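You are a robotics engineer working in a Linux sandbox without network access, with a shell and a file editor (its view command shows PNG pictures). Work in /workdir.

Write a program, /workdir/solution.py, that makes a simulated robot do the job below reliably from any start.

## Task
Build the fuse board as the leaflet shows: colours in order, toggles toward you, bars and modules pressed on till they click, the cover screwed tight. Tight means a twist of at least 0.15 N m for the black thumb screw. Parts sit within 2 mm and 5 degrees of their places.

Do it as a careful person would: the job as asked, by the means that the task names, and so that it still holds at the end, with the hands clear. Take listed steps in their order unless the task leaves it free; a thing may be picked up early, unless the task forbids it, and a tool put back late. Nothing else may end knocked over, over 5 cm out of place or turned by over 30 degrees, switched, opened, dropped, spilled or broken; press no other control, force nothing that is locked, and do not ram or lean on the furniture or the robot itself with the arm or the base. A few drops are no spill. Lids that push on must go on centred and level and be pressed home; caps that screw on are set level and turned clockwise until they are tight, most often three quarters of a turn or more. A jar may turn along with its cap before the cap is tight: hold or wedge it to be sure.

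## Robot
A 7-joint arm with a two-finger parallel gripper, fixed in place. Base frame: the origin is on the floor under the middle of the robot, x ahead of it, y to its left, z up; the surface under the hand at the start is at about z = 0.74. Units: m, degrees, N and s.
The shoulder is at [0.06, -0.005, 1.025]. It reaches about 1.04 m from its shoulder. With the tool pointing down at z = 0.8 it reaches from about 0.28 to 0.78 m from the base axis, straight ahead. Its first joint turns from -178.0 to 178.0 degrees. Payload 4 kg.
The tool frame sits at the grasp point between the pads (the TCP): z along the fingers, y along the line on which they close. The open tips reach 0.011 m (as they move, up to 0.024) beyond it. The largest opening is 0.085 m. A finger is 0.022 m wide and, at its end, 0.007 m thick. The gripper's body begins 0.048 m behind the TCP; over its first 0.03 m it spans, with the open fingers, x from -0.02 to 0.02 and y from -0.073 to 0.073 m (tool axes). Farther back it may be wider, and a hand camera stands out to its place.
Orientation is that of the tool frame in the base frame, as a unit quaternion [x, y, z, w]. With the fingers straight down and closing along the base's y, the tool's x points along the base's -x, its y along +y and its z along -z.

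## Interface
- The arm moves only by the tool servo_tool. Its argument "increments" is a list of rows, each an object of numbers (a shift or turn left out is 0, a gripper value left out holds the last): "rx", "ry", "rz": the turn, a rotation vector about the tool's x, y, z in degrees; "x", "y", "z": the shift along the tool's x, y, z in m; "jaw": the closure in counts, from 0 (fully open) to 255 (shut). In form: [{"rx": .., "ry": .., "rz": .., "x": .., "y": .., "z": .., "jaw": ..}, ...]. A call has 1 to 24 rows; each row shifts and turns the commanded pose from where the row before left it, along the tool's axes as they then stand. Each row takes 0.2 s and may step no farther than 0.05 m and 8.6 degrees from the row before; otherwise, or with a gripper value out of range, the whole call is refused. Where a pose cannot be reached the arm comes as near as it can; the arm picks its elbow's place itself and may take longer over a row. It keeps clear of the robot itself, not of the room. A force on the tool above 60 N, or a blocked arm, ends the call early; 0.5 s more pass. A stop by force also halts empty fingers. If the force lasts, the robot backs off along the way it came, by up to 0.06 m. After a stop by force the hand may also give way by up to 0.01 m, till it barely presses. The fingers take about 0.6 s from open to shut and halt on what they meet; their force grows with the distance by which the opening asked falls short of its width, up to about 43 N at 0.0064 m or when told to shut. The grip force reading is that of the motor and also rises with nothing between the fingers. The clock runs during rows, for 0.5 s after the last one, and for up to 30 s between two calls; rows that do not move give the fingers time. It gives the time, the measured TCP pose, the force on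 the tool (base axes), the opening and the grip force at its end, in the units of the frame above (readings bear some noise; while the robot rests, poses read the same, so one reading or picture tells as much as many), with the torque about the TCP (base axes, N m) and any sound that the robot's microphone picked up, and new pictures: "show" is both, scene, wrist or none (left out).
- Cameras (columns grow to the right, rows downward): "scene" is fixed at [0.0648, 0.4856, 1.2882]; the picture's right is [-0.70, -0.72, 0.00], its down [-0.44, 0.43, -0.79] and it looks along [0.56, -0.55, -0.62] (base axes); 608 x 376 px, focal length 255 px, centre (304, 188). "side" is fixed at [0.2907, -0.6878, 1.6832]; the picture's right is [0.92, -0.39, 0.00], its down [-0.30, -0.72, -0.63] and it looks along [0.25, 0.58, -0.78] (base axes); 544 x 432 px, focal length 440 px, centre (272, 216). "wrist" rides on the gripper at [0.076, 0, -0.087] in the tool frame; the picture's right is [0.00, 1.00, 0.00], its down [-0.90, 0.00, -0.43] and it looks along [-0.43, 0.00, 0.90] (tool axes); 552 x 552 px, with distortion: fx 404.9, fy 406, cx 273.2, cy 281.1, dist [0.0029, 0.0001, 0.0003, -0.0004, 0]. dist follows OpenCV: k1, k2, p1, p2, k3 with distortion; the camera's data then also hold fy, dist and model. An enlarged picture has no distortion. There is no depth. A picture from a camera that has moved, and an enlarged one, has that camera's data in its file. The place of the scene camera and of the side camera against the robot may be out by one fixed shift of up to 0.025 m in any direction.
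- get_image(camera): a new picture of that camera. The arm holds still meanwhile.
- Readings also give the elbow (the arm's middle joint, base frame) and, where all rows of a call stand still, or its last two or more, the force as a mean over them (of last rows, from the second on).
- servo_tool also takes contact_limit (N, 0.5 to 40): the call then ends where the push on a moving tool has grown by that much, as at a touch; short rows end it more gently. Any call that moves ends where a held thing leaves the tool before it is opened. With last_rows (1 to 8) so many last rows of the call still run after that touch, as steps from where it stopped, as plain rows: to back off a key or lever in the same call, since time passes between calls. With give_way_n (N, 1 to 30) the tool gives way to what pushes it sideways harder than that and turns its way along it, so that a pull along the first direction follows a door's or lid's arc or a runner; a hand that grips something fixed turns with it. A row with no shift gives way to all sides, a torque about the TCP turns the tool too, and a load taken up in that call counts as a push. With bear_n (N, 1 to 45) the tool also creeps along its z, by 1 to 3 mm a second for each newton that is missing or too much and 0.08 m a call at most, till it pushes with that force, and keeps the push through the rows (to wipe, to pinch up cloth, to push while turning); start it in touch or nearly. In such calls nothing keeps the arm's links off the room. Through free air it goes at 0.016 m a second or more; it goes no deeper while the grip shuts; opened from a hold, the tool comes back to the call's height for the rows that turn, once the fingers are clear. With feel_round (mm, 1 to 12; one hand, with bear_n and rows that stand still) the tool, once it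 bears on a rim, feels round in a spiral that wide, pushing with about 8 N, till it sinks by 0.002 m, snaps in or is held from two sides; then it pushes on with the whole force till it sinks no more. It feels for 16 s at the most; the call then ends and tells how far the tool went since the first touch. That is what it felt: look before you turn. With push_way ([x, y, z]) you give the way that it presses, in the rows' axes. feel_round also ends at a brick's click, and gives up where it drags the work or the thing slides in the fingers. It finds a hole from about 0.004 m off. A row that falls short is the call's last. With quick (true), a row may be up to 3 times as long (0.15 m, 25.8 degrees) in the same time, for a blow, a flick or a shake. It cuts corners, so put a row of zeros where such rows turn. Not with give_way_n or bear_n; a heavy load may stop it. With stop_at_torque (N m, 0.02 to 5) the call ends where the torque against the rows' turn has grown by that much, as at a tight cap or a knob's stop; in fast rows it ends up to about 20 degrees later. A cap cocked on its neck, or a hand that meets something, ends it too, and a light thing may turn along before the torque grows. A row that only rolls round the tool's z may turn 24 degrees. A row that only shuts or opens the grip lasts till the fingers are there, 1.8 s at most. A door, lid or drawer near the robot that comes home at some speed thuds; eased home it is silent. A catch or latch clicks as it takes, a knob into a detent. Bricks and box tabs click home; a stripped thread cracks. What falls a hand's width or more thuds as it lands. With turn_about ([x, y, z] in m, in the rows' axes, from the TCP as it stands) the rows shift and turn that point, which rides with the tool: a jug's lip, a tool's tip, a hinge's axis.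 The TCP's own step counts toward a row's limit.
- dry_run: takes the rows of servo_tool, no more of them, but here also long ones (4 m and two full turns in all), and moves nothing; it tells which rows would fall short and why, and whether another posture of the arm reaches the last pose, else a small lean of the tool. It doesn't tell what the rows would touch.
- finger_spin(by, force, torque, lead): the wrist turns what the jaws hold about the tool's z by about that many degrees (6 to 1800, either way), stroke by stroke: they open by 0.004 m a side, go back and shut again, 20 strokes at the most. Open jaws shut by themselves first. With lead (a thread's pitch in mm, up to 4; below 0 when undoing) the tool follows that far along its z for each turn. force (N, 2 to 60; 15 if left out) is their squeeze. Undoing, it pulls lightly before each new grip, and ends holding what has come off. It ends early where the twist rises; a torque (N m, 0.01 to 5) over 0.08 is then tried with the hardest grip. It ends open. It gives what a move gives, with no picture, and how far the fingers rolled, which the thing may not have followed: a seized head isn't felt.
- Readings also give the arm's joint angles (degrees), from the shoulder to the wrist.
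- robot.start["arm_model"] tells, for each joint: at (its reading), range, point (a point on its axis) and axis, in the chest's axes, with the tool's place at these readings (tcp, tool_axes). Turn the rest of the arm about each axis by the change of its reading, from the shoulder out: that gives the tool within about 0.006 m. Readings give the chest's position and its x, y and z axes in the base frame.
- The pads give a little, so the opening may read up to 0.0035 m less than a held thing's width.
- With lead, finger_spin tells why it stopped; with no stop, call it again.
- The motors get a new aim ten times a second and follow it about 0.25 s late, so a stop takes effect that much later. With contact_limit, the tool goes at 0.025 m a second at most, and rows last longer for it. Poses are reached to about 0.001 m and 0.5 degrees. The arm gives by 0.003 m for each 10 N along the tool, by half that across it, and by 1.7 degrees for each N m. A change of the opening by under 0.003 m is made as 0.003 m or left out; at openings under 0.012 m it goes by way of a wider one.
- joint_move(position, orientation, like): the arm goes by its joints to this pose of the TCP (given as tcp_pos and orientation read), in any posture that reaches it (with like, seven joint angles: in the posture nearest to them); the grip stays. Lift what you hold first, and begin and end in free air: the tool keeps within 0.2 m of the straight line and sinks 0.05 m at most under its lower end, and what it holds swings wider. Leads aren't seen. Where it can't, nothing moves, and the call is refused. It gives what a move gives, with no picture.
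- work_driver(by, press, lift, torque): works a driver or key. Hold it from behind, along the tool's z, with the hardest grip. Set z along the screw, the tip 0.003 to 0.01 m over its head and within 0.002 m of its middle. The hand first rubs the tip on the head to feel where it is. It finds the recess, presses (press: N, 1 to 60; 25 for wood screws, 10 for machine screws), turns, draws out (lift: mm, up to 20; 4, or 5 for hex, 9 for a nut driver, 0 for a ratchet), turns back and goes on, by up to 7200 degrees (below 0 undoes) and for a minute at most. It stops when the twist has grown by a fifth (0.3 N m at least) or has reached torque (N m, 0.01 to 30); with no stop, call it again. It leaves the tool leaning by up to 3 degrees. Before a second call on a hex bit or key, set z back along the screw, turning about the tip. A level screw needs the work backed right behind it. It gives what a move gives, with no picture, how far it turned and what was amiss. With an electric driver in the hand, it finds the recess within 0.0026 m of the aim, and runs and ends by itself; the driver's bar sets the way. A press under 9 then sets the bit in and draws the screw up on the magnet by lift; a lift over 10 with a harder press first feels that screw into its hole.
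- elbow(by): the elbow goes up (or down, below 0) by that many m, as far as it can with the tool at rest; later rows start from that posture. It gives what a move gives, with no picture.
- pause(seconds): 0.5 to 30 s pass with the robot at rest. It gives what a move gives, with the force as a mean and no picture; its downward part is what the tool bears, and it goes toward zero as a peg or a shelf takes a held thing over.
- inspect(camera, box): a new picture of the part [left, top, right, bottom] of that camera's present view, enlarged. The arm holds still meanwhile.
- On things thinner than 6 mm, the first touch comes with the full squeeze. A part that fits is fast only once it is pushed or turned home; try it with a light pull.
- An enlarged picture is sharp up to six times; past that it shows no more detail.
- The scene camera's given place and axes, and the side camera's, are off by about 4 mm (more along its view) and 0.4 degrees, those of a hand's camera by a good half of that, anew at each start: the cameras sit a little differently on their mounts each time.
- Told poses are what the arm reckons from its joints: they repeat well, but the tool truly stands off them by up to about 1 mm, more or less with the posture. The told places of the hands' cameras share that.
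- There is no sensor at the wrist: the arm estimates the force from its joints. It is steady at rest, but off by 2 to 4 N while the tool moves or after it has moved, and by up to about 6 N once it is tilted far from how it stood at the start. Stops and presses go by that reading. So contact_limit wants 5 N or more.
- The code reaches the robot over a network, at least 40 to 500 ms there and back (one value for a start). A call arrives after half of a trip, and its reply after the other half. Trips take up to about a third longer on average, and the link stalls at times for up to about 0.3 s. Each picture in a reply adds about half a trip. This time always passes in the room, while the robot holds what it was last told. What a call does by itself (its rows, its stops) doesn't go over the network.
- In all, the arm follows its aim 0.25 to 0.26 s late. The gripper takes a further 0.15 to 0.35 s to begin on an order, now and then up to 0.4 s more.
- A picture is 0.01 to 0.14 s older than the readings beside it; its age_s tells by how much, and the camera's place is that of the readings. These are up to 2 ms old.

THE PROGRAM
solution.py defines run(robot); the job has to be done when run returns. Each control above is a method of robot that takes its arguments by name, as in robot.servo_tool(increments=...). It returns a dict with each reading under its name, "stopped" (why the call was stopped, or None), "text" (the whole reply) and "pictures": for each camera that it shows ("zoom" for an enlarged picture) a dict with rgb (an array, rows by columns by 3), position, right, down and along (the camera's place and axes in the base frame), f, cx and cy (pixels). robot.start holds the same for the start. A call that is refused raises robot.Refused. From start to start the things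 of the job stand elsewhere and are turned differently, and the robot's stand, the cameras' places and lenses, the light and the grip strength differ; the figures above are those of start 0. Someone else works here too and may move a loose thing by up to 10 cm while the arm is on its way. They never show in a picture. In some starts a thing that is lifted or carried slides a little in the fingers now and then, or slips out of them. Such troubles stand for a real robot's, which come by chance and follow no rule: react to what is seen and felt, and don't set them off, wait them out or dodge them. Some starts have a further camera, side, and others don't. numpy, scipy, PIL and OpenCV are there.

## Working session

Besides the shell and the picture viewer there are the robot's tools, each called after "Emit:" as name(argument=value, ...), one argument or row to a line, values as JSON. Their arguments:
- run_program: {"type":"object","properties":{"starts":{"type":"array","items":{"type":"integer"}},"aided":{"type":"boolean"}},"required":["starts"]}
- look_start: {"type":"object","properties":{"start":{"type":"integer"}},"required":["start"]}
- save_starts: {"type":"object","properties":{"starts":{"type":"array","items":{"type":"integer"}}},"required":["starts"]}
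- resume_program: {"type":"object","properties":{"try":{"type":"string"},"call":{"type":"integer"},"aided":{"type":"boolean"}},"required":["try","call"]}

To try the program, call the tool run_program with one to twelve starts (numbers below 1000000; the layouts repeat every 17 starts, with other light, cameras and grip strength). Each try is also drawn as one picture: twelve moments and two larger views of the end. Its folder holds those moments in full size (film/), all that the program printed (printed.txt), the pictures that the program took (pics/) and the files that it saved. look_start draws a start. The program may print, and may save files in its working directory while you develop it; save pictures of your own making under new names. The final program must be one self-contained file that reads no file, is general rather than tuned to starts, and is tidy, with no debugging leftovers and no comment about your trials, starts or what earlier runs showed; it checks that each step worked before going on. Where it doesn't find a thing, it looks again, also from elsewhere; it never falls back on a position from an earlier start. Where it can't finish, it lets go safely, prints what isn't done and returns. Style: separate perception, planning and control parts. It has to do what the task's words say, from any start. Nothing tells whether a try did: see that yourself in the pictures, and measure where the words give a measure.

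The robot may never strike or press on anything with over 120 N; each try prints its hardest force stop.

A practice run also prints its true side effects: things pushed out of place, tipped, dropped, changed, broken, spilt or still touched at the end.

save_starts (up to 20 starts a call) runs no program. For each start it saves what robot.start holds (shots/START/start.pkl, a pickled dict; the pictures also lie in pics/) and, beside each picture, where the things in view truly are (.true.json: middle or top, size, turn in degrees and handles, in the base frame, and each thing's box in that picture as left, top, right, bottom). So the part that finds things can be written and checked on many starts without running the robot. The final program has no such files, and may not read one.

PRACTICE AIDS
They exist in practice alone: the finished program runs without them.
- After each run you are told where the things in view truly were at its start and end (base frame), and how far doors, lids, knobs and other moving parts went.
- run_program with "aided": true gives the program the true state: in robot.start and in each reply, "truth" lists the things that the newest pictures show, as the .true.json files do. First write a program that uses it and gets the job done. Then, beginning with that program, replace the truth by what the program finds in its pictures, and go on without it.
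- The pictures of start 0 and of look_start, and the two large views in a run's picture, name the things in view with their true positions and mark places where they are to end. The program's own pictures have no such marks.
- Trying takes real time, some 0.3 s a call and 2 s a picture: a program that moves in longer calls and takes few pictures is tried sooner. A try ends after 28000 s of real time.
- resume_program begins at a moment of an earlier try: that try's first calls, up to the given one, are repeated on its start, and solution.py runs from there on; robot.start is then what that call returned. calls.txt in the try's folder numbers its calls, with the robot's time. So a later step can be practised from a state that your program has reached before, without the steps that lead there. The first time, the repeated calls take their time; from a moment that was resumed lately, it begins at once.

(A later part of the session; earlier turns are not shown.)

```bash
cd /workdir; cat src/a_geometry.py src/b_parts.py
```

```text
"""Builds a fuse board: finds the parts with the hand's camera, fits them in the leaflet's order, screws the cover on.

The file runs from geometry and the kit's shapes, through perception and planning, to control and the job itself."""

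import collections
import contextlib
import functools
import itertools
import math

import cv2
import numpy as np
from scipy import linalg, ndimage
from scipy.spatial import ConvexHull
from scipy.spatial.transform import Rotation

MM = 0.001
X, Y, Z = np.eye(3)
TABLE_Z = 0.74


# ======================================================================================
# Geometry: poses are 4 x 4 matrices, shapes are unions of convex solids
# ======================================================================================

def pose(position=(0, 0, 0), rotation=None):
    out = np.eye(4)
    out[:3, 3] = position
    if rotation is not None:
        out[:3, :3] = rotation
    return out


def turn(axis, degrees):
    return Rotation.from_rotvec(np.asarray(axis, float) * math.radians(degrees)).as_matrix()


def turned(axis, degrees):
    return pose(rotation=turn(axis, degrees))


def shift_mm(x=0.0, y=0.0, z=0.0):
    return pose((x * MM, y * MM, z * MM))


def raised(frame, height):
    return pose((0, 0, height)) @ frame


def inverse(frame):
    return pose(-frame[:3, :3].T @ frame[:3, 3], frame[:3, :3].T)


def carry(frame, points):
    return np.asarray(points) @ frame[:3, :3].T + frame[:3, 3]


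def rotvec(rotation):
    return Rotation.from_matrix(rotation).as_rotvec()


def twist(frame):
    """Shift and rotation vector of a pose, as six numbers."""
    return np.r_[frame[:3, 3], rotvec(frame[:3, :3])]


def untwist(six):
    return pose(six[:3], Rotation.from_rotvec(six[3:]).as_matrix())


def squared(frame):
    """The same pose, rid of the rounding errors that its axes have gathered."""
    return untwist(twist(frame))


def gap(a, b, point=(0, 0, 0)):
    """How far two poses of one body are apart: metres at a point of the body, and degrees."""
    return (float(np.linalg.norm(carry(a, point) - carry(b, point))),
            math.degrees(np.linalg.norm(rotvec(a[:3, :3].T @ b[:3, :3]))))


def unit(vector):
    return vector / np.maximum(np.linalg.norm(vector, axis=-1, keepdims=True), 1e-12)


def heading(vector):
    return math.degrees(math.atan2(vector[1], vector[0]))


def angle_between(a, b):
    return math.degrees(math.acos(np.clip(unit(a) @ unit(b), -1, 1)))


def wrap(degrees):
    return (degrees + 180) % 360 - 180


class Solid:
    """A convex body of one colour, from its corners in mm. Paint is a solid too thin to touch."""

    def __init__(self, corners_mm, colour, paint=False):
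        self.corners = np.array(corners_mm, float) * MM
        self.colour, self.paint = colour, paint
        hull = ConvexHull(self.corners)
        keys = np.round(hull.equations * (1e4, 1e4, 1e4, 1e6)) + 0.0
        _, first, face = np.unique(keys, axis=0, return_index=True, return_inverse=True)
        face = face.ravel()
        self.planes = hull.equations[first]
        self.edges = [(*np.delete(hull.simplices[k], j), face[k], face[other])
                      for k in range(len(face)) for j, other in enumerate(hull.neighbors[k])
                      if face[k] < face[other]]
        self.low, self.high = self.corners.min(0), self.corners.max(0)

    def holds(self, points):
        return (points @ self.planes[:, :3].T + self.planes[:, 3]).max(-1) < 0


def block(x, y, z, colour, bevel=0.0):
    """A box over the ranges x, y and z; a single number means that far to either side of zero."""
    ranges = np.array([(-r, r) if np.isscalar(r) else r for r in (x, y, z)], float)
    middle, half = ranges.mean(1), abs(ranges[:, 1] - ranges[:, 0]) / 2
    signs = np.array(list(itertools.product((-1, 1), repeat=3)))
    insets = (1 - np.eye(3)) * bevel if bevel else np.zeros((1, 3))
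    return Solid([middle + sign * (half - inset) for sign in signs for inset in insets], colour)


def patch(x, y, z, colour):
    """Paint over the ranges x and y, on a level face at height z."""
    solid = block(x, y, (z - 0.05, z + 0.05), colour)
    solid.paint = True
    return solid


def prism(outline, axis, ends, colour):
    """An outline in the two other coordinates, drawn out along axis 0, 1 or 2."""
    return Solid([np.insert(np.array(p, float), axis, end) for p in outline for end in ends], colour)


def lathe(centre, axis, profile, colour, sides=16, paint=False):
    """A body of revolution from (radius, place along the axis) pairs."""
    ring = [(math.cos(a), math.sin(a)) for a in np.arange(sides) * 2 * math.pi / sides]
    return Solid([np.insert(np.add(centre, np.multiply(radius, spoke)), axis, place)
                  for radius, place in profile for spoke in ring], colour, paint)


def disc(centre, axis, place, radius, colour):
    return lathe(centre, axis, [(radius, place - 0.05), (radius, place + 0.05)], colour, paint=True)


class Shape:
    """A rigid thing: its solids, the boxes that bound them, and points on its edges and faces."""

    def __init__(self, solids, spacing=2 * MM):
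        self.solids, self.spacing = solids, spacing
        self.bodies = [s for s in solids if not s.paint]
        self.corners = np.vstack([s.corners for s in self.bodies])
        self.middle = (self.corners.min(0) + self.corners.max(0)) / 2
        self.hull = self.corners[ConvexHull(self.corners).vertices]
        self.radius = np.linalg.norm(self.corners - self.middle, axis=1).max()
        self.boxes = Boxes(np.array([(s.low + s.high) / 2 for s in self.bodies]),
                           np.tile(np.eye(3), (len(self.bodies), 1, 1)),
                           np.array([(s.high - s.low) / 2 for s in self.bodies]))
        low, high = self.corners.min(0), self.corners.max(0)
        self.outline = Boxes(self.middle[None], np.eye(3)[None], (high - low)[None] / 2)
        filling = np.random.default_rng(0).uniform(low, high, (1000, 3))
        self.filling = filling[self.holds(filling)]
        self._sample_edges()

    def holds(self, points):
        inside = np.zeros(points.shape[:-1], bool)
        for solid in self.bodies:
            near = ((points > solid.low) & (points < solid.high)).all(-1)
            inside[near] |= solid.holds(points[near])
        return inside

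    def _sample_edges(self):
        """Keeps the edges that show on the union: not buried ones, nor seams in a flat face."""
        rows = []
        for solid in self.solids:
            for i, j, f, g in solid.edges:
                a, b = solid.corners[i], solid.corners[j]
                length = np.linalg.norm(b - a)
                if length < 0.7 * MM:
                    continue
                count = max(1, round(length / (self.spacing / 2 if solid.paint else self.spacing)))
                for t in (np.arange(count) + 0.5) / count:
                    rows.append((*(a + t * (b - a)), *((b - a) / length), *solid.planes[f, :3],
                                 *solid.planes[g, :3], solid.paint))
        rows = np.array(rows)
        points, along, first = rows[:, :3], rows[:, 3:6], rows[:, 6:9]
        angles = (np.arange(16) + 0.5) * math.pi / 8
        ring = (np.cos(angles)[:, None] * first[:, None]
                + np.sin(angles)[:, None] * np.cross(along, first)[:, None])
        buried = self.holds(points[:, None] + 0.2 * MM * ring).sum(1)
        rows = rows[np.where(rows[:, 12], ~self.holds(points) & (buried < 14), (buried != 8) & (buried < 14))]
        self.edge_points, self.edge_along = rows[:, :3], rows[:, 3:6]
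        self.edge_normals = rows[:, 6:12].reshape(-1, 2, 3)
        self.edge_sharp = (self.edge_normals[:, 0] * self.edge_normals[:, 1]).sum(1) < 0.75

    def hides(self, eye, points):
        """Which points this shape hides from the eye (all in the shape's frame)."""
        if len(points) > 1500:
            return np.concatenate([self.hides(eye, half) for half in np.array_split(points, 2)])
        hidden = np.zeros(len(points), bool)
        rays = points - eye
        reach = 1 - 0.3 * MM / np.linalg.norm(rays, axis=1)
        for solid, crossed in zip(self.bodies, self.boxes.crossed(eye, rays, reach).T):
            if crossed.any():
                hidden[crossed] |= ray_hits(solid.planes, eye, rays[crossed], reach[crossed])
        return hidden


def ray_hits(planes, eye, rays, reach):
    """Whether rays from the eye pass through a convex body before the fraction `reach` of them."""
    rate = rays @ planes[:, :3].T
    rate = np.where(abs(rate) < 1e-12, 1e-12, rate)
    cut = -(planes[:, :3] @ eye + planes[:, 3] + 0.02 * MM) / rate
    enter = np.where(rate < 0, cut, 0).max(1)
    leave = np.where(rate > 0, cut, np.inf).min(1)
    return (enter < leave) & (enter < reach)


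class Boxes:
    """A set of oriented boxes: centres, axes (as columns) and half sizes."""

    def __init__(self, centres, axes, halves):
        self.centres, self.axes, self.halves = centres, axes, halves

    def __len__(self):
        return len(self.centres)

    def __getitem__(self, chosen):
        return Boxes(self.centres[chosen], self.axes[chosen], self.halves[chosen])

    def __add__(self, other):
        return Boxes(*(np.concatenate([getattr(self, field), getattr(other, field)])
                       for field in ("centres", "axes", "halves")))

    @staticmethod
    def none():
        return Boxes(np.zeros((0, 3)), np.zeros((0, 3, 3)), np.zeros((0, 3)))

    def at(self, frame):
        return Boxes(carry(frame, self.centres), frame[:3, :3] @ self.axes, self.halves)

    def grown(self, margin):
        return Boxes(self.centres, self.axes, self.halves + margin)

    def extents(self):
        return (abs(self.axes) @ self.halves[..., None])[..., 0]

    def lowest(self):
        return (self.centres - self.extents())[:, 2].min()

    def crossed(self, eye, rays, reach):
        """For each ray and box, whether the ray enters the box before the fraction `reach` of it."""
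        start = np.einsum("bi,bij->bj", eye - self.centres, self.axes)
        rate = (rays @ self.axes.transpose(1, 0, 2).reshape(3, -1)).reshape(len(rays), len(self), 3)
        rate = np.where(abs(rate) < 1e-12, 1e-12, rate)
        middle, span = -start / rate, self.halves / abs(rate)
        enter, leave = (middle - span).max(2), (middle + span).min(2)
        return (enter < leave) & (leave > 0) & (enter < reach[:, None])

    def clearance(self, frames, others, most=0.02):
        """For each frame, the least gap (up to `most`) between these boxes there and the others."""
        frames = np.asarray(frames).reshape(-1, 4, 4)
        least = np.full(len(frames), most)
        if not len(others) or not len(self) or not len(frames):
            return least
        if len(frames) > 400:
            return np.concatenate([self.clearance(frames[k:k + 400], others, most) for k in range(0, len(frames), 400)])
        centres = np.einsum("fij,bj->fbi", frames[:, :3, :3], self.centres) + frames[:, None, :3, 3]
        axes = frames[:, None, :3, :3] @ self.axes
        extents = (abs(axes) @ self.halves[..., None])[..., 0] + most
        spans = others.extents()
        close = ((others.centres + spans > (centres - extents).min((0, 1)))
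                 & (others.centres - spans < (centres + extents).max((0, 1)))).all(1)
        others, spans = others[close], spans[close]
        near = np.ones((len(frames), len(self), len(others)), bool)
        for k in range(3):
            near &= abs(centres[..., k, None] - others.centres[:, k]) < extents[..., k, None] + spans[:, k]
        f, b, o = np.nonzero(near)
        np.minimum.at(least, f, box_gaps(centres[f, b], axes[f, b], self.halves[b],
                                         others.centres[o], others.axes[o], others.halves[o]))
        return least


def box_gaps(centre_a, axes_a, half_a, centre_b, axes_b, half_b):
    """The widest gap between pairs of boxes along their separating axes; negative if they overlap."""
    rotation = axes_a.transpose(0, 2, 1) @ axes_b
    size = abs(rotation)
    offset = np.einsum("nij,ni->nj", axes_a, centre_b - centre_a)
    widest = np.maximum(
        (abs(offset) - half_a - np.einsum("nij,nj->ni", size, half_b)).max(1, initial=-1),
        (abs(np.einsum("nij,ni->nj", rotation, offset)) - half_b
         - np.einsum("nij,ni->nj", size, half_a)).max(1, initial=-1))
    for i, j in itertools.product(range(3), repeat=2):
        i1, i2, j1, j2 = (i + 1) % 3, (i + 2) % 3, (j + 1) % 3, (j + 2) % 3
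        length = np.sqrt(np.maximum(1 - rotation[:, i, j] ** 2, 1e-9))
        apart = (abs(offset[:, i2] * rotation[:, i1, j] - offset[:, i1] * rotation[:, i2, j])
                 - half_a[:, i1] * size[:, i2, j] - half_a[:, i2] * size[:, i1, j]
                 - half_b[:, j1] * size[:, i, j2] - half_b[:, j2] * size[:, i, j1])
        widest = np.maximum(widest, np.where(length > 0.02, apart / length, -1))
    return widest


# ======================================================================================
# The kit, in mm. Each part's z points up as it is fitted, and its y to the rear of the case
# ======================================================================================

SIDES = (-1, 1)
PITCH = 18
RAIL_Y = -22
FLOOR_Z = 23.5
WALL_Z = 54
NOTCH_X = (-90, -30, 30, 90)
POST_X = 123
KNOB_TOP = 17.5 * MM
KNOB_WIDTH = 25.4 * MM
THREAD_PITCH = 0.8 * MM


def frustum(levels, colour, x=0.0, y=0.0):
    """Rectangles about one upright axis, given as (half length, half width, height)."""
    return Solid([(x + i * a, y + j * b, z) for a, b, z in levels for i in SIDES for j in SIDES], colour)


def fence(x, y, half_x, half_y, thick, z, colour):
    return ([block((x - half_x, x + half_x), (y + s * (half_y - thick), y + s * half_y), z, colour) for s in SIDES]
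            + [block((x + s * (half_x - thick), x + s * half_x), (y - half_y + thick, y + half_y - thick), z, colour)
               for s in SIDES])


def case_shape():
    solids = [block(146, 96, (0, 20), "wood", bevel=1.5), block(137, 84, (20, FLOOR_Z), "white"),
              block(137, (-84, -81), (FLOOR_Z, WALL_Z), "white"), block(134, (81, 84), (FLOOR_Z, 32), "white"),
              block(108, (RAIL_Y - 13.5, RAIL_Y + 13.5), (FLOOR_Z, 24.5), "steel")]
    stops = [-134] + [x + s * 11 for x in NOTCH_X for s in SIDES] + [134]
    solids += [block(stops[k:k + 2], (81, 84), (32, WALL_Z), "white") for k in range(0, 10, 2)]
    for s, label in zip(SIDES, ("blue", "green")):
        solids += [block((s * 134, s * 137), (-81, 84), (FLOOR_Z, WALL_Z), "white"),
                   block((s * 12, s * 100), (42, 56), (FLOOR_Z, 33), "white"),
                   disc((s * 24, 49), 2, 33, 3.05, "black"), disc((s * 88, 49), 2, 33, 3.05, "black"),
                   patch((s * 50.5, s * 61.5), (27.5, 38.5), FLOOR_Z, label),
                   block(108, (RAIL_Y + s * 12.7, RAIL_Y + s * 17.5), (29.5, 30.5), "steel"),
                   prism([(s * 108.4, FLOOR_Z), (s * 114.2, FLOOR_Z), (s * 114.2, 43.5), (s * 112.3, 45.5),
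                          (s * 110.3, 45.5), (s * 108.4, 43.5)], 1, (RAIL_Y - 22, RAIL_Y + 22), "black"),
                   lathe((s * POST_X, RAIL_Y), 2, [(6.5, FLOOR_Z), (6.5, 88)], "white", sides=20),
                   disc((s * POST_X, RAIL_Y), 2, 88, 4.15, "brass"),
                   disc((s * POST_X, RAIL_Y), 2, 88.05, 2.75, "black")]
    return Shape(solids, 3 * MM)


def cover_shape():
    top = (34, 36.6)
    solids = fence(0, 0, 137, 84, 3, (0, 34), "white")
    solids += [block(137, (-84, RAIL_Y - 23.3), top, "white"), block(137, (RAIL_Y + 23.3, 84), top, "white"),
               frustum([(45, 7, 36.6), (45, 7, 52.6), (43, 5, 54.6)], "grey", y=25)]
    for s in SIDES:
        solids += [block((s * 108.8, s * 137), (RAIL_Y - 23.3, RAIL_Y + 23.3), top, "white"),
                   disc((s * POST_X, RAIL_Y), 2, 36.6, 3.1, "black")]
    return Shape(solids, 3 * MM)


def housing(half_width, half_length, colour, bevel):
    """What breakers and blanks share: two feet astride the rail, the shoulders and the nose."""
    foot, middle = (half_length - 17.9) / 2, (half_length + 17.9) / 2
    nose = [(half_width, 22.5, 42), (half_width, 22.5, 68), (half_width - bevel[0], 22.5 - bevel[1], 70)]
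    feet = [(half_width - 1.2, foot - 1.8, 0), (half_width, foot, 2.7), (half_width, foot, 6)]
    return ([block(half_width, half_length, (6, 42), colour), frustum(nose, colour)]
            + [frustum(feet, colour, y=s * middle) for s in SIDES])


def module_shape(poles):
    half = poles * PITCH / 2 - 0.2
    solids = housing(half, 41, "white", (0, 1.9))
    solids += [prism([(-17, 70), (-3, 70), (-11, 78), (-15.5, 77)], 0, (2.2 - half, half - 2.2), "own"),
               patch(half - 1, (12.5, 20), 70, "own")]
    for x in (np.arange(poles) - (poles - 1) / 2) * PITCH:
        solids += [patch((x - 4.5, x + 4.5), (-35.3, -30.7), 42, "black"), disc((x, 32.7), 2, 42.5, 3.1, "steel")]
    return Shape(solids)


def entry_shape():
    solids = [block(10.65, 1.85, (3.2, 25.7), "black")]
    for s in SIDES:
        cheek = [(s * 1.85, 25.7), (s * 7, 25.7), (s * 7, 0), (s * 3.6, 0), (s * 1.85, 3.1)]
        solids += [prism(cheek, 0, (-15, 15), "black"), disc((0, 13.7), 1, s * 7.2, 7.4, "black")]
    return Shape(solids, 1.2 * MM)


def bar_shape():
    solids = [block(42, 7, (0, 15), "own", bevel=1), block(38.5, 3.65, (14, 21.6), "brass")]
    solids += [lathe((s * 32, 0), 2, [(2.95, 0), (2.95, -6.2), (1.7, -8)], "own", sides=12) for s in SIDES]
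    solids += [lathe((11 * k, 0), 2, [(2.5, 21.6), (2.5, 23.2)], "steel", sides=10) for k in range(-3, 4)]
    return Shape(solids)


def comb_shape():
    teeth = [frustum([(4, 1.7, 0), (4, 1.7, -5.8), (2.4, 0.5, -8.7)], "copper", x=k * PITCH) for k in range(-3, 4)]
    return Shape([block(62.8, 4.8, (0, 7), "red"), block(15, 4.8, (7, 20), "red")] + teeth)


def screw_shape():
    return Shape([lathe((0, 0), 2, [(11.3, 5), (12.7, 5.8), (12.7, 15.7), (11.5, 17.5)], "black", sides=24),
                  lathe((0, 0), 2, [(5.5, 0), (5.5, 5)], "steel", sides=12),
                  lathe((0, 0), 2, [(2.45, 0), (2.45, -13.3)], "steel", sides=10)], 1.5 * MM)


MODULE_NESTS = ([(47 * (k - 2.5), 0, 1) for k in range(6)]
                + [(92.5, 114, 1), (36.5, 114, 1), (-31.5, 114, 2), (-105.5, 114, 2)])
ENTRY_NESTS = (-96, -32, 32, 96)


def module_tray_shape():
    solids = [block(142, (-113, 161), (0, 9), "wood")]
    for x, y, poles in MODULE_NESTS:
        half, span = poles * PITCH / 2 + 0.7, (y - 17, y + 17)
        solids += [block((x + s * half, x + s * (half + 6)), span, (9, 26), "wood") for s in SIDES]
        solids.append(block((x - half, x + half), span, (9, 15), "wood"))
    solids += fence(-56, -86, 65, 9, 6, (9, 16), "wood")
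    for x in (52.5, 112.5):
        solids += fence(x, -86, 9, 9, 6, (9, 22.5), "wood")
    return Shape(solids, 4 * MM)


def cover_tray_shape():
    solids = [block(142, (-67, 217), (0, 9), "wood")]
    for x in ENTRY_NESTS:
        solids += fence(x, 0, 20.8, 12.7, 5, (9, 13.5), "wood")
    for s in SIDES:
        solids += fence(s * 64, -47.8, 41.8, 9.7, 6, (9, 17.5), "wood")
    return Shape(solids, 4 * MM)


def leaflet_shape():
    slices = [(z, z * 0.33) for z in np.linspace(0, 295, 7)]
    return Shape([prism([(y0, z0), (200 - y0, z0), (y1, z1), (200 - y1, z1)], 0, (-212.5, 212.5), "white")
                  for (z0, y0), (z1, y1) in zip(slices, slices[1:])], 6 * MM)


class Kind:
    """A sort of thing: its shape, the colour of its marked faces and the turns that leave it alike."""

    def __init__(self, name, shape, colour=None, symmetry=1):
        self.name, self.shape, self.colour = name, shape, colour
        self.symmetries = [turned(Z, 360 * k / symmetry) for k in range(symmetry)]
        self.round = symmetry > 2

    def nearest(self, frame, other):
        """Of the poses that look like `frame`, the one turned least from `other`."""
        return max((frame @ s for s in self.symmetries), key=lambda f: np.sum(f[:3, :3] * other[:3, :3]))

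    def gap(self, a, b):
        distance = gap(a, b, self.shape.middle)[0]
        return distance, angle_between(a[:3, 2], b[:3, 2]) if self.round else gap(self.nearest(a, b), b)[1]


class Thing:
    """One thing on the table, with its last known pose and the doubt about that, in metres.

    Once it has a seat, it moves with the seat's base."""

    def __init__(self, kind, frame=None):
        self.kind, self.shape, self._pose = kind, kind.shape, frame
        self.seat = self.last_seen = None
        self.doubt = 2 * MM

    @property
    def frame(self):
        base = np.eye(4) if self.seat is None else self.seat.base.frame
        return None if base is None or self._pose is None else base @ self._pose

    @frame.setter
    def frame(self, frame):
        self._pose = frame if self.seat is None else inverse(self.seat.base.frame) @ frame

    @property
    def middle(self):
        return carry(self.frame, self.shape.middle)

    @property
    def boxes(self):
        return self.shape.boxes.at(self.frame)

    def adjust(self, frame, about, error):
        """Moves the thing along the table toward a measured pose, as far as the error of that merits."""
        gain = self.doubt ** 2 / (self.doubt ** 2 + error ** 2)
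        step = twist(inverse(about) @ frame @ inverse(self.frame) @ about) * (1, 1, 0, 0, 0, 1)
        self.frame = squared(about @ untwist(gain * step) @ inverse(about) @ self.frame)
        self.doubt *= math.sqrt(1 - gain)

    def settle(self, seat, place):
        self.seat, self._pose = seat, place

    def lose(self):
        self.last_seen = self.middle
        self.seat = self._pose = None


CASE = Kind("case", case_shape())
COVER = Kind("cover", cover_shape())
MODULE_TRAY = Kind("module tray", module_tray_shape())
COVER_TRAY = Kind("cover tray", cover_tray_shape())
LEAFLET = Kind("leaflet", leaflet_shape())
ONE_POLE, TWO_POLE, BAR = module_shape(1), module_shape(2), bar_shape()
BARS = [Kind(colour + " bar", BAR, colour, symmetry=2) for colour in ("blue", "green")]
MODULES = [Kind("red isolator", TWO_POLE, "red"), Kind("teal leakage module", TWO_POLE, "teal")] + [
    Kind(colour + " breaker", ONE_POLE, colour) for colour in ("black", "yellow", "blue", "orange", "purple", "green")]
BLANK = Kind("blank", Shape(housing(8.8, 27, "grey", (1.45, 1.45))), symmetry=2)
ENTRY = Kind("cable entry", entry_shape(), symmetry=2)
COMB = Kind("comb", comb_shape(), symmetry=2)
SCREW = Kind("thumb screw", screw_shape(), symmetry=24)
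SPOT = Kind("spot", Shape([block(125, 125, (0, 60), "anything")], 0.1))


@functools.lru_cache(maxsize=2)
def assembly(base, *parts):
    """A thing and the parts seated in it, as one kind."""
    solids = list(base.shape.solids)
    for part in parts:
        place = inverse(base.frame) @ part.frame
        solids += [Solid(carry(place, s.corners) / MM, part.kind.colour if s.colour == "own" else s.colour, s.paint)
                   for s in part.shape.solids]
    return Kind(base.kind.name, Shape(solids, base.shape.spacing)) if parts else base.kind


class Seat:
    """Where a part belongs on another thing, and how it goes in.

    Its heights over home are given in mm: the part passes other things from `depth` on, has to be
    well aimed from `gate` on, and slides freely to below `catch`. There a push of `force` clicks it
    home, or its thread keeps it standing `proud`. `upright` is how much it matters that the hand stands straight."""

    def __init__(self, base, kind, place, depth, catch, gate=None, force=0, proud=0, upright=0.5):
        self.base, self.kind, self.place, self.force, self.upright = base, kind, shift_mm(*place), force, upright
        self.depth, self.gate, self.catch, self.proud = depth * MM, (gate or depth) * MM, catch * MM, proud * MM
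        self.in_row = kind in MODULES or kind is BLANK

    @property
    def frame(self):
        return self.base.frame @ self.place

    def holds(self, place):
        """Whether a part at this pose on the base sits right. A screw only has to stand in its hole."""
        offset = (place - self.place)[:3, 3]
        if self.kind is SCREW:
            return np.linalg.norm(offset[:2]) < 2.2 * MM and offset[2] < self.catch + MM
        distance, angle = self.kind.gap(place, self.place)
        return distance < 2 * MM and angle < 5

    def twins(self):
        """The poses in which the part looks right here, in the frame of the base."""
        return [self.place @ twin for twin in self.kind.symmetries[::3 if self.kind.round else 1]]


def leaflet_seats(case):
    """The seats in the case, in the leaflet's order."""
    seats = [Seat(case, kind, (x, 49, 33), 8, 4, force=26) for kind, x in zip(BARS, (-56, 56))]
    seats += [Seat(case, ENTRY, (x, 82.5, 27.8), 26.2, 2, upright=4) for x in NOTCH_X]
    left = -108
    for kind in MODULES + [BLANK] * 2:
        width = PITCH * (2 if kind.shape is TWO_POLE else 1)
        seats.append(Seat(case, kind, (left + width / 2, RAIL_Y, 24.5), 70, 8.5, gate=7, force=28, upright=6))
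        left += width
    seats += [Seat(case, COMB, (9, RAIL_Y - 33, 66.5), 8.7, 4.5, force=24, upright=6),
              Seat(case, COVER, (0, 0, WALL_Z), 48, 2.6, gate=7)]
    return seats + [Seat(case, SCREW, (s * POST_X, RAIL_Y, WALL_Z + 36.6), 13.3, 8.2, proud=5, upright=1.5)
                    for s in SIDES]


def comb_stand(module_tray):
    """The slot in the tray that holds the comb upright."""
    return Seat(module_tray, COMB, (-56, -86, 18), 7, 4)
```

```bash
cd /workdir; cat src/c_arm.py src/e_scene.py
```

```text
# ======================================================================================
# The robot's own body: gripper outline and arm kinematics
# ======================================================================================

FULL_OPENING = 85.3 * MM
PAD_HALF_WIDTH = 11 * MM


def tip_reach(opening):
    """How far the finger tips stand out beyond the TCP at this opening."""
    return math.sqrt((57.5 * MM) ** 2 - (opening / 2 - 5.7 * MM) ** 2) - 33.1 * MM


def finger_boxes(opening):
    """Both fingers with their links, in the tool frame."""
    face, tip = opening / 2 / MM, tip_reach(opening) / MM
    rows = []
    for side in (-1, 1):
        rows += [((0, side * (face + 4), tip - 19), 0, (11, 4, 19)),
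                 ((0, side * (face + 10.5), tip - 22), 0, (7.5, 3, 19)),
                 ((0, side * (face + 16.6), tip - 29), side * 20.5, (9, 6, 24)),
                 ((0, side * (face + 16), tip - 49), 0, (17, 16, 10)),
                 ((0, side * (face + 77) / 2, (tip - 150) / 2), 0, (20, (71 - face) / 2, (tip + 38) / 2))]
    return boxes_from(rows)


def boxes_from(rows):
    return Boxes(np.array([r[0] for r in rows], float) * MM, np.array([turn(X, r[1]) for r in rows]),
                 np.array([r[2] for r in rows], float) * MM)


PALM_BOXES = boxes_from([((0, 0, -74), 0, (20, 45, 26)),
                         ((0, 0, -120), 0, (39, 40, 24)),
                         ((-45, 0, -103), 0, (11, 18, 20)),
                         ((80, 0, -97), 0, (20, 22, 20)),
                         ((50, 0, -115), 0, (16, 12, 12)),
                         ((55, 0, -150), 0, (23, 46, 14)),
                         ((0, 0, -205), 0, (46, 46, 62)),
                         ((0, 0, -310), 0, (62, 62, 52))])


@functools.lru_cache(maxsize=None)
def hand_boxes(opening):
    return finger_boxes(opening) + PALM_BOXES


def lean(tools):
    """How far tool poses are from pointing straight down, in degrees."""
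    return np.degrees(np.arccos(np.clip(-tools[..., 2, 2], -1, 1)))


class Arm:
    """Closed-form kinematics of the arm, near enough to judge reach and to choose a posture."""

    SWIVELS = np.radians(np.arange(-60, 61, 10))
    MARGINS = (6, 6, 6, 3, 30, 4, 12)

    def __init__(self, start):
        model = start["arm_model"]
        points = np.array(model["point"]) + start["chest position"]
        self.shoulder = points[1]
        self.upper = np.linalg.norm(points[3] - points[1])
        self.fore = np.linalg.norm(points[5] - points[3])
        self.hand = np.linalg.norm(np.array(model["tcp"]) - model["point"][5])
        self.limits = np.array(model["range"])
        chain = np.eye(3)
        for angle, axis in zip(model["at"], (Z, Y, -Z, Y, -Z, Y, -Z)):
            chain = chain @ turn(axis, angle)
        self.flange = chain.T @ np.array(model["tool_axes"]).T

    def _wrist(self, frames):
        """Where the wrist is from the shoulder, and how far."""
        wrist = frames[:, :3, 3] - self.hand * frames[:, :3, 2] - self.shoulder
        return wrist, np.linalg.norm(wrist, axis=1)

    def bend(self, frames):
        """The least angle between tool and forearm, wherever the elbow is. The wrist winds up where it passes zero."""
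        wrist, span = self._wrist(frames)
        cosines = ((frames[:, :3, 2] * unit(wrist)).sum(1),
                   (span ** 2 + self.fore ** 2 - self.upper ** 2) / (2 * span * self.fore))
        tool, forearm = np.degrees(np.arccos(np.clip(cosines, -1, 1)))
        return tool - forearm

    def postures(self, frames):
        """For each tool pose, the best joint angles and their strain; the strain is inf out of reach."""
        frames = np.asarray(frames).reshape(-1, 4, 4)
        wrist, span = self._wrist(frames)
        spare, bend = self.upper + self.fore - span, self.bend(frames)
        line = unit(wrist)
        across = unit(np.cross(Z, line))
        along = np.minimum((self.upper ** 2 - self.fore ** 2 + span ** 2) / (2 * span), self.upper)
        out = np.sqrt(self.upper ** 2 - along ** 2)
        elbow = (along[:, None] * line)[:, None] + out[:, None, None] * (
            np.cos(self.SWIVELS)[:, None] * np.cross(line, across)[:, None]
            + np.sin(self.SWIVELS)[:, None] * across[:, None])
        q1, q2, first = self._swing(unit(elbow))
        q3, q4, second = self._swing(np.einsum("fsji,fsj->fsi", first, unit(wrist[:, None] - elbow)))
        rest = (first @ second).swapaxes(-1, -2) @ (frames[:, None, :3, :3] @ self.flange.T)
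        q5, q6, third = self._swing(rest[..., 2])
        roll = third.swapaxes(-1, -2) @ rest
        q7 = np.arctan2(roll[..., 1, 0], roll[..., 0, 0])
        joints = np.degrees(np.stack([q1, q2, -q3, q4, -q5, q6, -q7], -1))
        leaning_back = abs(joints[..., 2:3]) > 90
        joints = np.where(leaning_back, wrap(joints * (1, -1, 1, 1, 1, 1, 1) + (180, 0, 180, 0, 0, 0, 0)), joints)
        room = np.minimum(joints - self.limits[:, 0], self.limits[:, 1] - joints)
        strain = ((np.maximum(1 - room / (30, 20, 30, 15, 60, 15, 50), 0) ** 2).sum(-1) * 2
                  + (joints[..., 2] / 90) ** 2 * 0.5 + self.SWIVELS ** 2 * 1.2)
        best = np.arange(len(frames)), (strain + 100 * (room < self.MARGINS).any(-1)).argmin(1)
        strain = strain[best] + np.maximum(1 - spare / 0.04, 0) ** 2 + 1.5 * np.maximum((25 - bend) / 17, 0) ** 2
        out_of_reach = (room[best] < self.MARGINS).any(-1) | (spare < 0.006) | (bend < -15)
        return joints[best], np.where(out_of_reach, np.inf, strain)

    def strain(self, frames):
        return self.postures(frames)[1]

    @staticmethod
    def _swing(direction):
        """The turns about z and then y that take z onto the direction, and their rotation."""
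        about_z = np.arctan2(direction[..., 1], direction[..., 0])
        about_y = np.arccos(np.clip(direction[..., 2], -1, 1))
        side = np.stack([-np.sin(about_z), np.cos(about_z), 0 * about_z], -1)
        return about_z, about_y, np.stack([np.cross(side, direction), side, direction], -1)


# ======================================================================================
# Perception: the scene, and how things are found in it
# ======================================================================================

SEARCH_AREA = ((0.15, 0.98), (-0.75, 0.65))
CONVINCING = 0.62
GRAVE_DOUBT = 3 * MM
WIDE_REACHES = (16, 10, 6, 4, 2.5, 1.5, 0.8, 0.5)
WHOLE_AREA = Table([(x, y) for x in SEARCH_AREA[0] for y in SEARCH_AREA[1]])


def area_grid(step, area=SEARCH_AREA, heights=(TABLE_Z,)):
    return np.stack(np.meshgrid(np.arange(*area[0], step), np.arange(*area[1], step), heights, indexing="ij"), -1)


def mat_map(pictures):
    """Points on the table top, and at which of them the pictures show bare mat."""
    grid = area_grid(0.01)[:, :, 0]
    votes = np.zeros(grid.shape[:2])
    for picture in pictures:
        cells, inside = picture.cells(picture.project(grid)[0])
        inside &= picture.finger_depth.flat[cells] == np.inf
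        votes += inside * np.where(picture.shades.flat[cells] == list(SHADES).index("mat"), 1, -1)
    return grid, ndimage.binary_opening(votes > 0, iterations=2)


def colour_gains(pictures):
    """The gains that undo the camera's exposure and colour cast, going by the mat."""
    mat = np.concatenate([p.small[p.shades == list(SHADES).index("mat")] for p in pictures])
    return MAT_RGB / np.median(mat, 0) if len(mat) > 1000 else np.ones(3)


def pad_kind(opening):
    """The two finger pads as the camera sees them, in the tool frame."""
    tip, face = tip_reach(opening) / MM + 0.4, opening / 2 / MM
    outline = [(s * x - 0.3, tip - z) for s in SIDES for x, z in ((11, 37.5), (11, 3.35), (7.65, 0))]
    solids = [prism(outline, 1, (s * (face + 0.1), s * (face + 6.75)), "steel") for s in SIDES]
    for s in SIDES:
        solids.append(block((10.65, 10.75), (s * (face + 1.65), s * (face + 6.75)), (tip - 37.5, tip - 3.35), "steel"))
        solids[-1].paint = True
    return Kind("pads", Shape(solids, MM))


def camera_correction(picture):
    """Where the camera truly sits against where it is told to, from a picture of the fingers; or None."""
    kind = pad_kind(picture.opening)
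    bare = Picture(picture.rgb, picture.frame, picture.focal, picture.centre, picture.tool, None)
    views = [View(bare, [], WHOLE_AREA)]
    slack = np.repeat((3 * MM, 0.004), 3)
    fits = [Fit(kind, picture.frame @ shift_mm(*offset) @ inverse(picture.frame) @ picture.tool, views, slack,
                picture.frame, (4, 3, 2, 1.2, 0.7, 0.4, 0.4), size_error=0)
            for offset in [(0, 0, 0), *(3 * np.r_[np.eye(3), -np.eye(3)])]]
    best = max(fits, key=lambda fit: fit.support)
    if best.support < 0.45:
        return None
    return inverse(picture.frame) @ picture.tool @ inverse(best.frame) @ picture.frame


def orientations():
    """Turns to try: lying on each face at every heading, and a spread of all others."""
    faces = [np.eye(3), turn(X, 90), turn(X, -90), turn(Y, 90), turn(Y, -90), turn(X, 180)]
    flat = [turn(Z, yaw) @ face for face in faces for yaw in range(0, 360, 12)]
    k = np.arange(700) + 0.5
    inner, outer = np.sqrt(k / 700), np.sqrt(1 - k / 700)
    a, b = 2 * math.pi * k / math.sqrt(2), 2 * math.pi * k / 1.5337512
    spread = Rotation.from_quat(np.c_[inner * np.sin(a), inner * np.cos(a), outer * np.sin(b), outer * np.cos(b)])
    return np.concatenate([flat, spread.as_matrix()])


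ORIENTATIONS = orientations()


def marks(kind):
    """What gives a part away: a colour, the size of its patch, and where that lies on the part."""
    if kind in MODULES:
        return [("white", 0.02, kind.shape.middle), (kind.colour, 0.006, (0, -0.01, 0.073))]
    if kind in BARS:
        return [(kind.colour, 0.012, (0, 0, 0.008))]
    return {BLANK: [("grey", 0.016, kind.shape.middle)], COMB: [("red", 0.012, (0, 0, 0.008))],
            ENTRY: [("black", 0.008, kind.shape.middle)], SCREW: [("black", 0.008, (0, 0, 0.011))]}[kind]


def blobs(views, table, colour, radius, area, count):
    """The places where the views agree on most of a colour that nothing known accounts for."""
    grid = area_grid(0.005, area, TABLE_Z + np.array((8, 16, 24, 34, 46, 60, 76, 90)) * MM).astype(np.float32)
    total, sight = np.zeros((2, *grid.shape[:-1]), np.float32)
    for view in views:
        size = view.picture.size
        news = np.maximum(AGREES[COLOURS.index(colour), view.shades] - view.explained, 0).reshape(size, size)
        reach = 0.35 * radius * view.picture.focal / (view.picture.eye[2] - TABLE_Z)
        news = np.sqrt(cv2.GaussianBlur(news, (0, 0), reach)).ravel()
        cells, seen, _ = view.in_sight(grid)
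        total += np.log(news[cells] + 0.1) * seen
        sight += seen
    merit = np.exp((total - 1.2) / (sight + 0.6)) * table.holds(grid[..., :2])
    places = []
    while len(places) < count and merit.max() > 0.3:
        places.append(grid.reshape(-1, 3)[merit.argmax()].astype(float))
        merit[((grid - places[-1]) ** 2).sum(-1) < (2.2 * radius + 0.005) ** 2] = 0
    return places


def fits_about(kind, place, anchor, views, shift, keep, guesses=()):
    """Fits of a part, turned any way, with its `anchor` near a place. A round one is also tried on either end."""
    def frames(rotations):
        return np.array([pose(place - rotation @ anchor, rotation) for rotation in rotations])

    ends = frames([np.eye(3), turn(X, 180)] if kind.round else [])
    return (search(kind, np.array([*frames(ORIENTATIONS), *guesses]), views, shift, 14, keep=keep)
            + [Fit(kind, frame, views, reaches=WIDE_REACHES[2:]) for frame in ends])


def standing_poses(kind, area, step, yaws, height=TABLE_Z):
    places = area_grid(step, area, (height,)).reshape(-1, 3)
    frames = np.tile(np.eye(4), (len(yaws), len(places), 1, 1))
    for frame, yaw in zip(frames, yaws):
        frame[:, :3, :3], frame[:, :3, 3] = turn(Z, yaw), places - turn(Z, yaw) @ (kind.shape.middle * (1, 1, 0))
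    return frames.reshape(-1, 4, 4)


def levelled(frame):
    """The pose of a large thing that stands flat on the mat at about this place."""
    return pose((*frame[:2, 3], TABLE_Z), turn(Z, heading(frame[:3, 0])))


def around(point, reach):
    return [(value - reach, value + reach) for value in point[:2]]


def best_of(fits):
    return max(fits, key=lambda fit: fit.score, default=None)


def look_alikes(kind):
    """Turns after which a part looks nearly, but not quite, the same."""
    if kind is SCREW:
        return [shift_mm(z=22.5) @ turned(X, 180)]
    turns = {ENTRY: [turn(Y, angle) for angle in (90, 180, 270)], BLANK: [turn(X, 180)]}.get(kind, [])
    turns = [turn(Z, 180)] if kind in MODULES else turns
    return [pose(kind.shape.middle - rotation @ kind.shape.middle, rotation) for rotation in turns]


def plausible(fit, support=0.33):
    return fit is not None and fit.sight > 0.25 and fit.agreement > 0.4 and fit.support > support and fit.marked > 0.3


class Scene:
    """The table and the things on it, as far as they are known."""

    def __init__(self):
        self.table = WHOLE_AREA
        self.case, self.cover, self.comb = Thing(CASE), Thing(COVER), Thing(COMB)
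        self.module_tray, self.cover_tray, self.leaflet = Thing(MODULE_TRAY), Thing(COVER_TRAY), Thing(LEAFLET)
        self.large = [self.case, self.module_tray, self.cover_tray, self.cover, self.leaflet]
        self.parts = [self.comb] + [Thing(kind) for kind in MODULES + BARS + [BLANK] * 2 + [ENTRY] * 4 + [SCREW] * 2]
        self.things = self.large + self.parts
        self.strays = []

    def others(self, *left_out):
        return [t for t in self.things if t.frame is not None and t not in left_out]

    def loose(self, *left_out):
        return [t for t in self.parts if t.frame is not None and t.seat is None and t not in left_out]

    def in_case(self, thing):
        case = self.case.frame
        return case is not None and (abs(carry(inverse(case), thing.middle)[:2]) < (0.14, 0.09)).all()

    def missing(self, things):
        return [t for t in things if t.frame is None and t.seat is None]

    def obstacles(self, *left_out):
        """The boxes of all known things but these, and what is seated in them."""
        return sum((t.boxes for t in self.others(*left_out) + self.strays if not (t.seat and t.seat.base in left_out)),
                   Boxes.none())

    def hidden(self, eye, points, *left_out):
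        rays = points - eye
        return self.obstacles(*left_out).crossed(eye, rays, np.ones(len(rays))).any(1)

    def views(self, pictures, *left_out):
        return [View(picture, self.others(*left_out), self.table) for picture in pictures]

    def take_stock(self, pictures, area=SEARCH_AREA):
        """Looks for every thing that has no known place: the large ones, those in nests, then the rest."""
        for thing in self.missing(self.large):
            self._accept(thing, self._find_in_nest(thing, pictures) or self._find_large(thing, pictures, area), 0.25)
        for thing in self.missing(self.parts):
            self._accept(thing, self._find_in_nest(thing, pictures))
        for support, count in ((0.42, 2), (0.33, 4)):
            for thing in self.missing(self.parts):
                if thing.kind not in (SCREW, ENTRY):
                    self._accept(thing, self._find_part(thing, pictures, area, count), support)
            self._find_black_parts(pictures, area, support)

    def review(self, pictures, area):
        """Takes stock afresh of what is missing, and of what the pictures do not show where it was."""
        doubted = {}
        for thing in self.others():
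            if thing.seat is None and sum(picture.shows(thing.middle) for picture in pictures) > 1:
                large = thing in self.large
                fit = Fit(thing.kind, thing.frame, self.views(pictures, thing), (STANDING if large else FREE) / 5)
                if fit.sight > 0.8 and not plausible(fit, 0.25 if large else 0.4):
                    doubted[thing], thing.frame = thing.frame, None
        self.take_stock(pictures, area)
        for thing in self.missing(doubted):
            thing.frame = doubted[thing]

    @staticmethod
    def _accept(thing, fit, support=0.33):
        if plausible(fit, support):
            thing.frame, thing.doubt = fit.frame, 2 * MM if fit.support > 0.55 else GRAVE_DOUBT

    def can_rest(self, thing, frame):
        """Whether a thing could lie there: not in the air, in the table or within something else."""
        corners = carry(frame, thing.shape.hull)
        lowest, middle = corners[:, 2].min() - TABLE_Z, carry(frame, thing.shape.middle)
        inner = carry(frame, thing.shape.filling)
        buried = sum(other.shape.holds(carry(inverse(other.frame), inner)).mean() for other in self.others(thing)
                     if np.linalg.norm(other.middle - middle) < other.shape.radius + thing.shape.radius)
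        touching = thing.shape.boxes.clearance(frame, self.obstacles(thing))[0] < 6 * MM
        return lowest > -6 * MM and buried < 0.15 and (lowest < 0.03 or touching) and self.table.holds(middle[:2])

    def likeliest(self, thing, fits):
        return next((fit for fit in sorted(fits, key=lambda fit: -fit.score) if self.can_rest(thing, fit.frame)), None)

    def refine(self, thing, pictures):
        """Fits a thing afresh in close pictures of where it was last seen; None if it is not there."""
        kind, views = thing.kind, self.views(pictures, thing)
        if thing in self.large:
            fits = [Fit(kind, thing.frame, views), Fit(kind, thing.frame, views, reaches=WIDE_REACHES)]
            fit = self.likeliest(thing, [fit for fit in fits if plausible(fit, 0.4)])
            if fit is None or kind is COVER or angle_between(fit.frame[:3, 2], Z) > 1.5:
                return fit
            return Fit(kind, levelled(fit.frame), views, STANDING)
        fit = Fit(kind, thing.frame, views)
        if not plausible(fit, CONVINCING):
            shift = 0.004 + 0.08 * kind.shape.radius
            others = fits_about(kind, thing.middle, kind.shape.middle, views, shift, 4, [thing.frame])
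            fit = self.likeliest(thing, [fit] + others)
        if fit is not None:
            fit = self.likeliest(thing, [fit] + [Fit(kind, fit.frame @ twin, views) for twin in look_alikes(kind)])
        return fit if plausible(fit, 0.42) or (plausible(fit) and fit.agreement > 0.75 and fit.news > 0.55) else None

    def in_hand(self, hold, picture):
        """Fits a held thing, which may have turned between the pads or slid; None if it does not show."""
        kind, views = hold.thing.kind, self.views([picture], hold.thing)
        down = -picture.tool[2, :3]
        pads = picture.tool @ pose(hold.pivot, turn(Y, math.degrees(math.atan2(down[0], down[2]))))
        fit = Fit(kind, picture.tool @ hold.frame, views, IN_HAND, pads)
        if not plausible(fit, 0.56):
            moves = np.array(list(itertools.product(range(-12, 13, 2), range(-12, 21, 2), range(-40, 41, 5))))
            frames = pads @ np.array([shift_mm(x, 0, z) @ turned(Y, angle) for x, z, angle in moves])
            frames, odds = frames @ inverse(pads) @ picture.tool @ hold.frame, abs(moves) @ (0.03, 0.005, 0.004)
            likeliest = distinct(kind, frames, likeness(kind, frames, views, 96, 1.5 * MM) - odds, 8, 2 * MM)
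            others = [(Fit(kind, frames[k], views, IN_HAND, pads), 0.12 + odds[k]) for k in likeliest]
            fit = max([(fit, 0)] + others, key=lambda pair: pair[0].score - pair[1])[0]
        return fit if fit.support > 0.3 and fit.agreement > 0.3 else None

    def locate(self, base, pictures, about, doubt):
        """Fits a thing together with what is seated in it, close to where it is thought to be."""
        parts = [t for t in self.things if t.seat and t.seat.base is base and t.kind is not SCREW]
        doubt = max(doubt / MM, 0.8)
        return Fit(assembly(base, *parts), base.frame, self.views(pictures, base, *parts), UNMOVED * doubt, about,
                   (2 * doubt, 1.5 * doubt, 0.8, 0.5))

    def touch_up(self, pictures, *left_out):
        """Improves the poses of the other parts that these pictures happen to show well."""
        for thing in self.loose(*left_out):
            if sum(picture.shows(thing.middle) for picture in pictures) > 1:
                fit = Fit(thing.kind, thing.frame, self.views(pictures, thing), FREE / 5)
                if plausible(fit, CONVINCING) and fit.sight > 0.8:
                    thing.frame = fit.frame

    def nests(self, kind):
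        """The poses in which the trays hold things of a kind."""
        if kind in MODULES or kind is BLANK:
            tray = self.module_tray
            spots = [shift_mm(x, y, 9) @ turned(Z, yaw) for x, y, _ in MODULE_NESTS for yaw in (0, 180)]
        else:
            tray = self.cover_tray
            spots = {ENTRY: [shift_mm(x, 0, 9) for x in ENTRY_NESTS], COVER: [shift_mm(0, 133, 9)]}.get(kind, [])
        return [] if tray.frame is None else [tray.frame @ spot for spot in spots]

    def is_nested(self, thing):
        return any(gap(thing.frame, nest)[0] < 4 * MM for nest in self.nests(thing.kind))

    def _find_in_nest(self, thing, pictures):
        kind, frames = thing.kind, np.array(self.nests(thing.kind))
        if not len(frames):
            return None
        views = self.views(pictures, thing)
        best = np.argsort(-likeness(kind, frames, views, Aspects.COUNT, 2 * MM))[:2]
        fit = self.likeliest(thing, [Fit(kind, frame, views, NESTED) for frame in frames[best]])
        return fit if plausible(fit, 0.42) and fit.marked > 0.45 and fit.news > 0.15 else None

    def _find_large(self, thing, pictures, area):
        kind, views = thing.kind, self.views(pictures, thing)
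        yaws = (-100, -90, -80) if kind is LEAFLET else range(0, 360, 15)
        frames = standing_poses(kind, area, 0.04, yaws)
        if kind is not LEAFLET:
            frames = frames[self.table.holds(frames[:, :2, 3], 0.05)]
        fits = search(kind, frames, views, 0.02, 8, standing=True, keep=3)
        if kind is LEAFLET:
            likeliest = distinct(kind, frames, likeness(kind, frames, views, 96, 0.012), 14, 0.03)
            fits += [Fit(kind, frame, views, STANDING, reaches=WIDE_REACHES) for frame in frames[likeliest]]
        half_turn = pose(kind.shape.middle) @ turned(Z, 180) @ pose(-kind.shape.middle)
        if kind is not LEAFLET:
            fits.append(Fit(kind, best_of(fits).frame @ half_turn, views, STANDING))
        return Fit(kind, best_of(fits).frame, views, FREE if kind is COVER else STANDING)

    def _find_part(self, thing, pictures, area, count):
        kind, views = thing.kind, self.views(pictures, thing)
        fits = []
        for colour, radius, anchor in marks(kind):
            for place in blobs(views, self.table, colour, radius, area, count):
                fits += fits_about(kind, place, anchor, views, radius * 0.6, 3)
        return self.likeliest(thing, [fit for fit in fits if plausible(fit)])

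    def _find_black_parts(self, pictures, area, support):
        """Screws and entries look much alike: each dark spot goes to the kind that fits it better."""
        missing = [t for t in self.missing(self.parts) if t.kind in (SCREW, ENTRY)]
        if not missing:
            return
        views, fits = self.views(pictures), []
        for place in blobs(views, self.table, "black", 0.008, area, len(missing) + 2):
            for kind in (SCREW, ENTRY):
                fits += fits_about(kind, place, marks(kind)[0][2], views, 0.005, 2)
        for fit in sorted(fits, key=lambda fit: -fit.score):
            thing = next((t for t in missing if t.kind is fit.kind and t.frame is None), None)
            middle = carry(fit.frame, fit.kind.shape.middle)
            if thing is not None and self.can_rest(thing, fit.frame) and all(
                    np.linalg.norm(t.middle - middle) > 0.016 for t in missing if t.frame is not None):
                self._accept(thing, fit, support)
```

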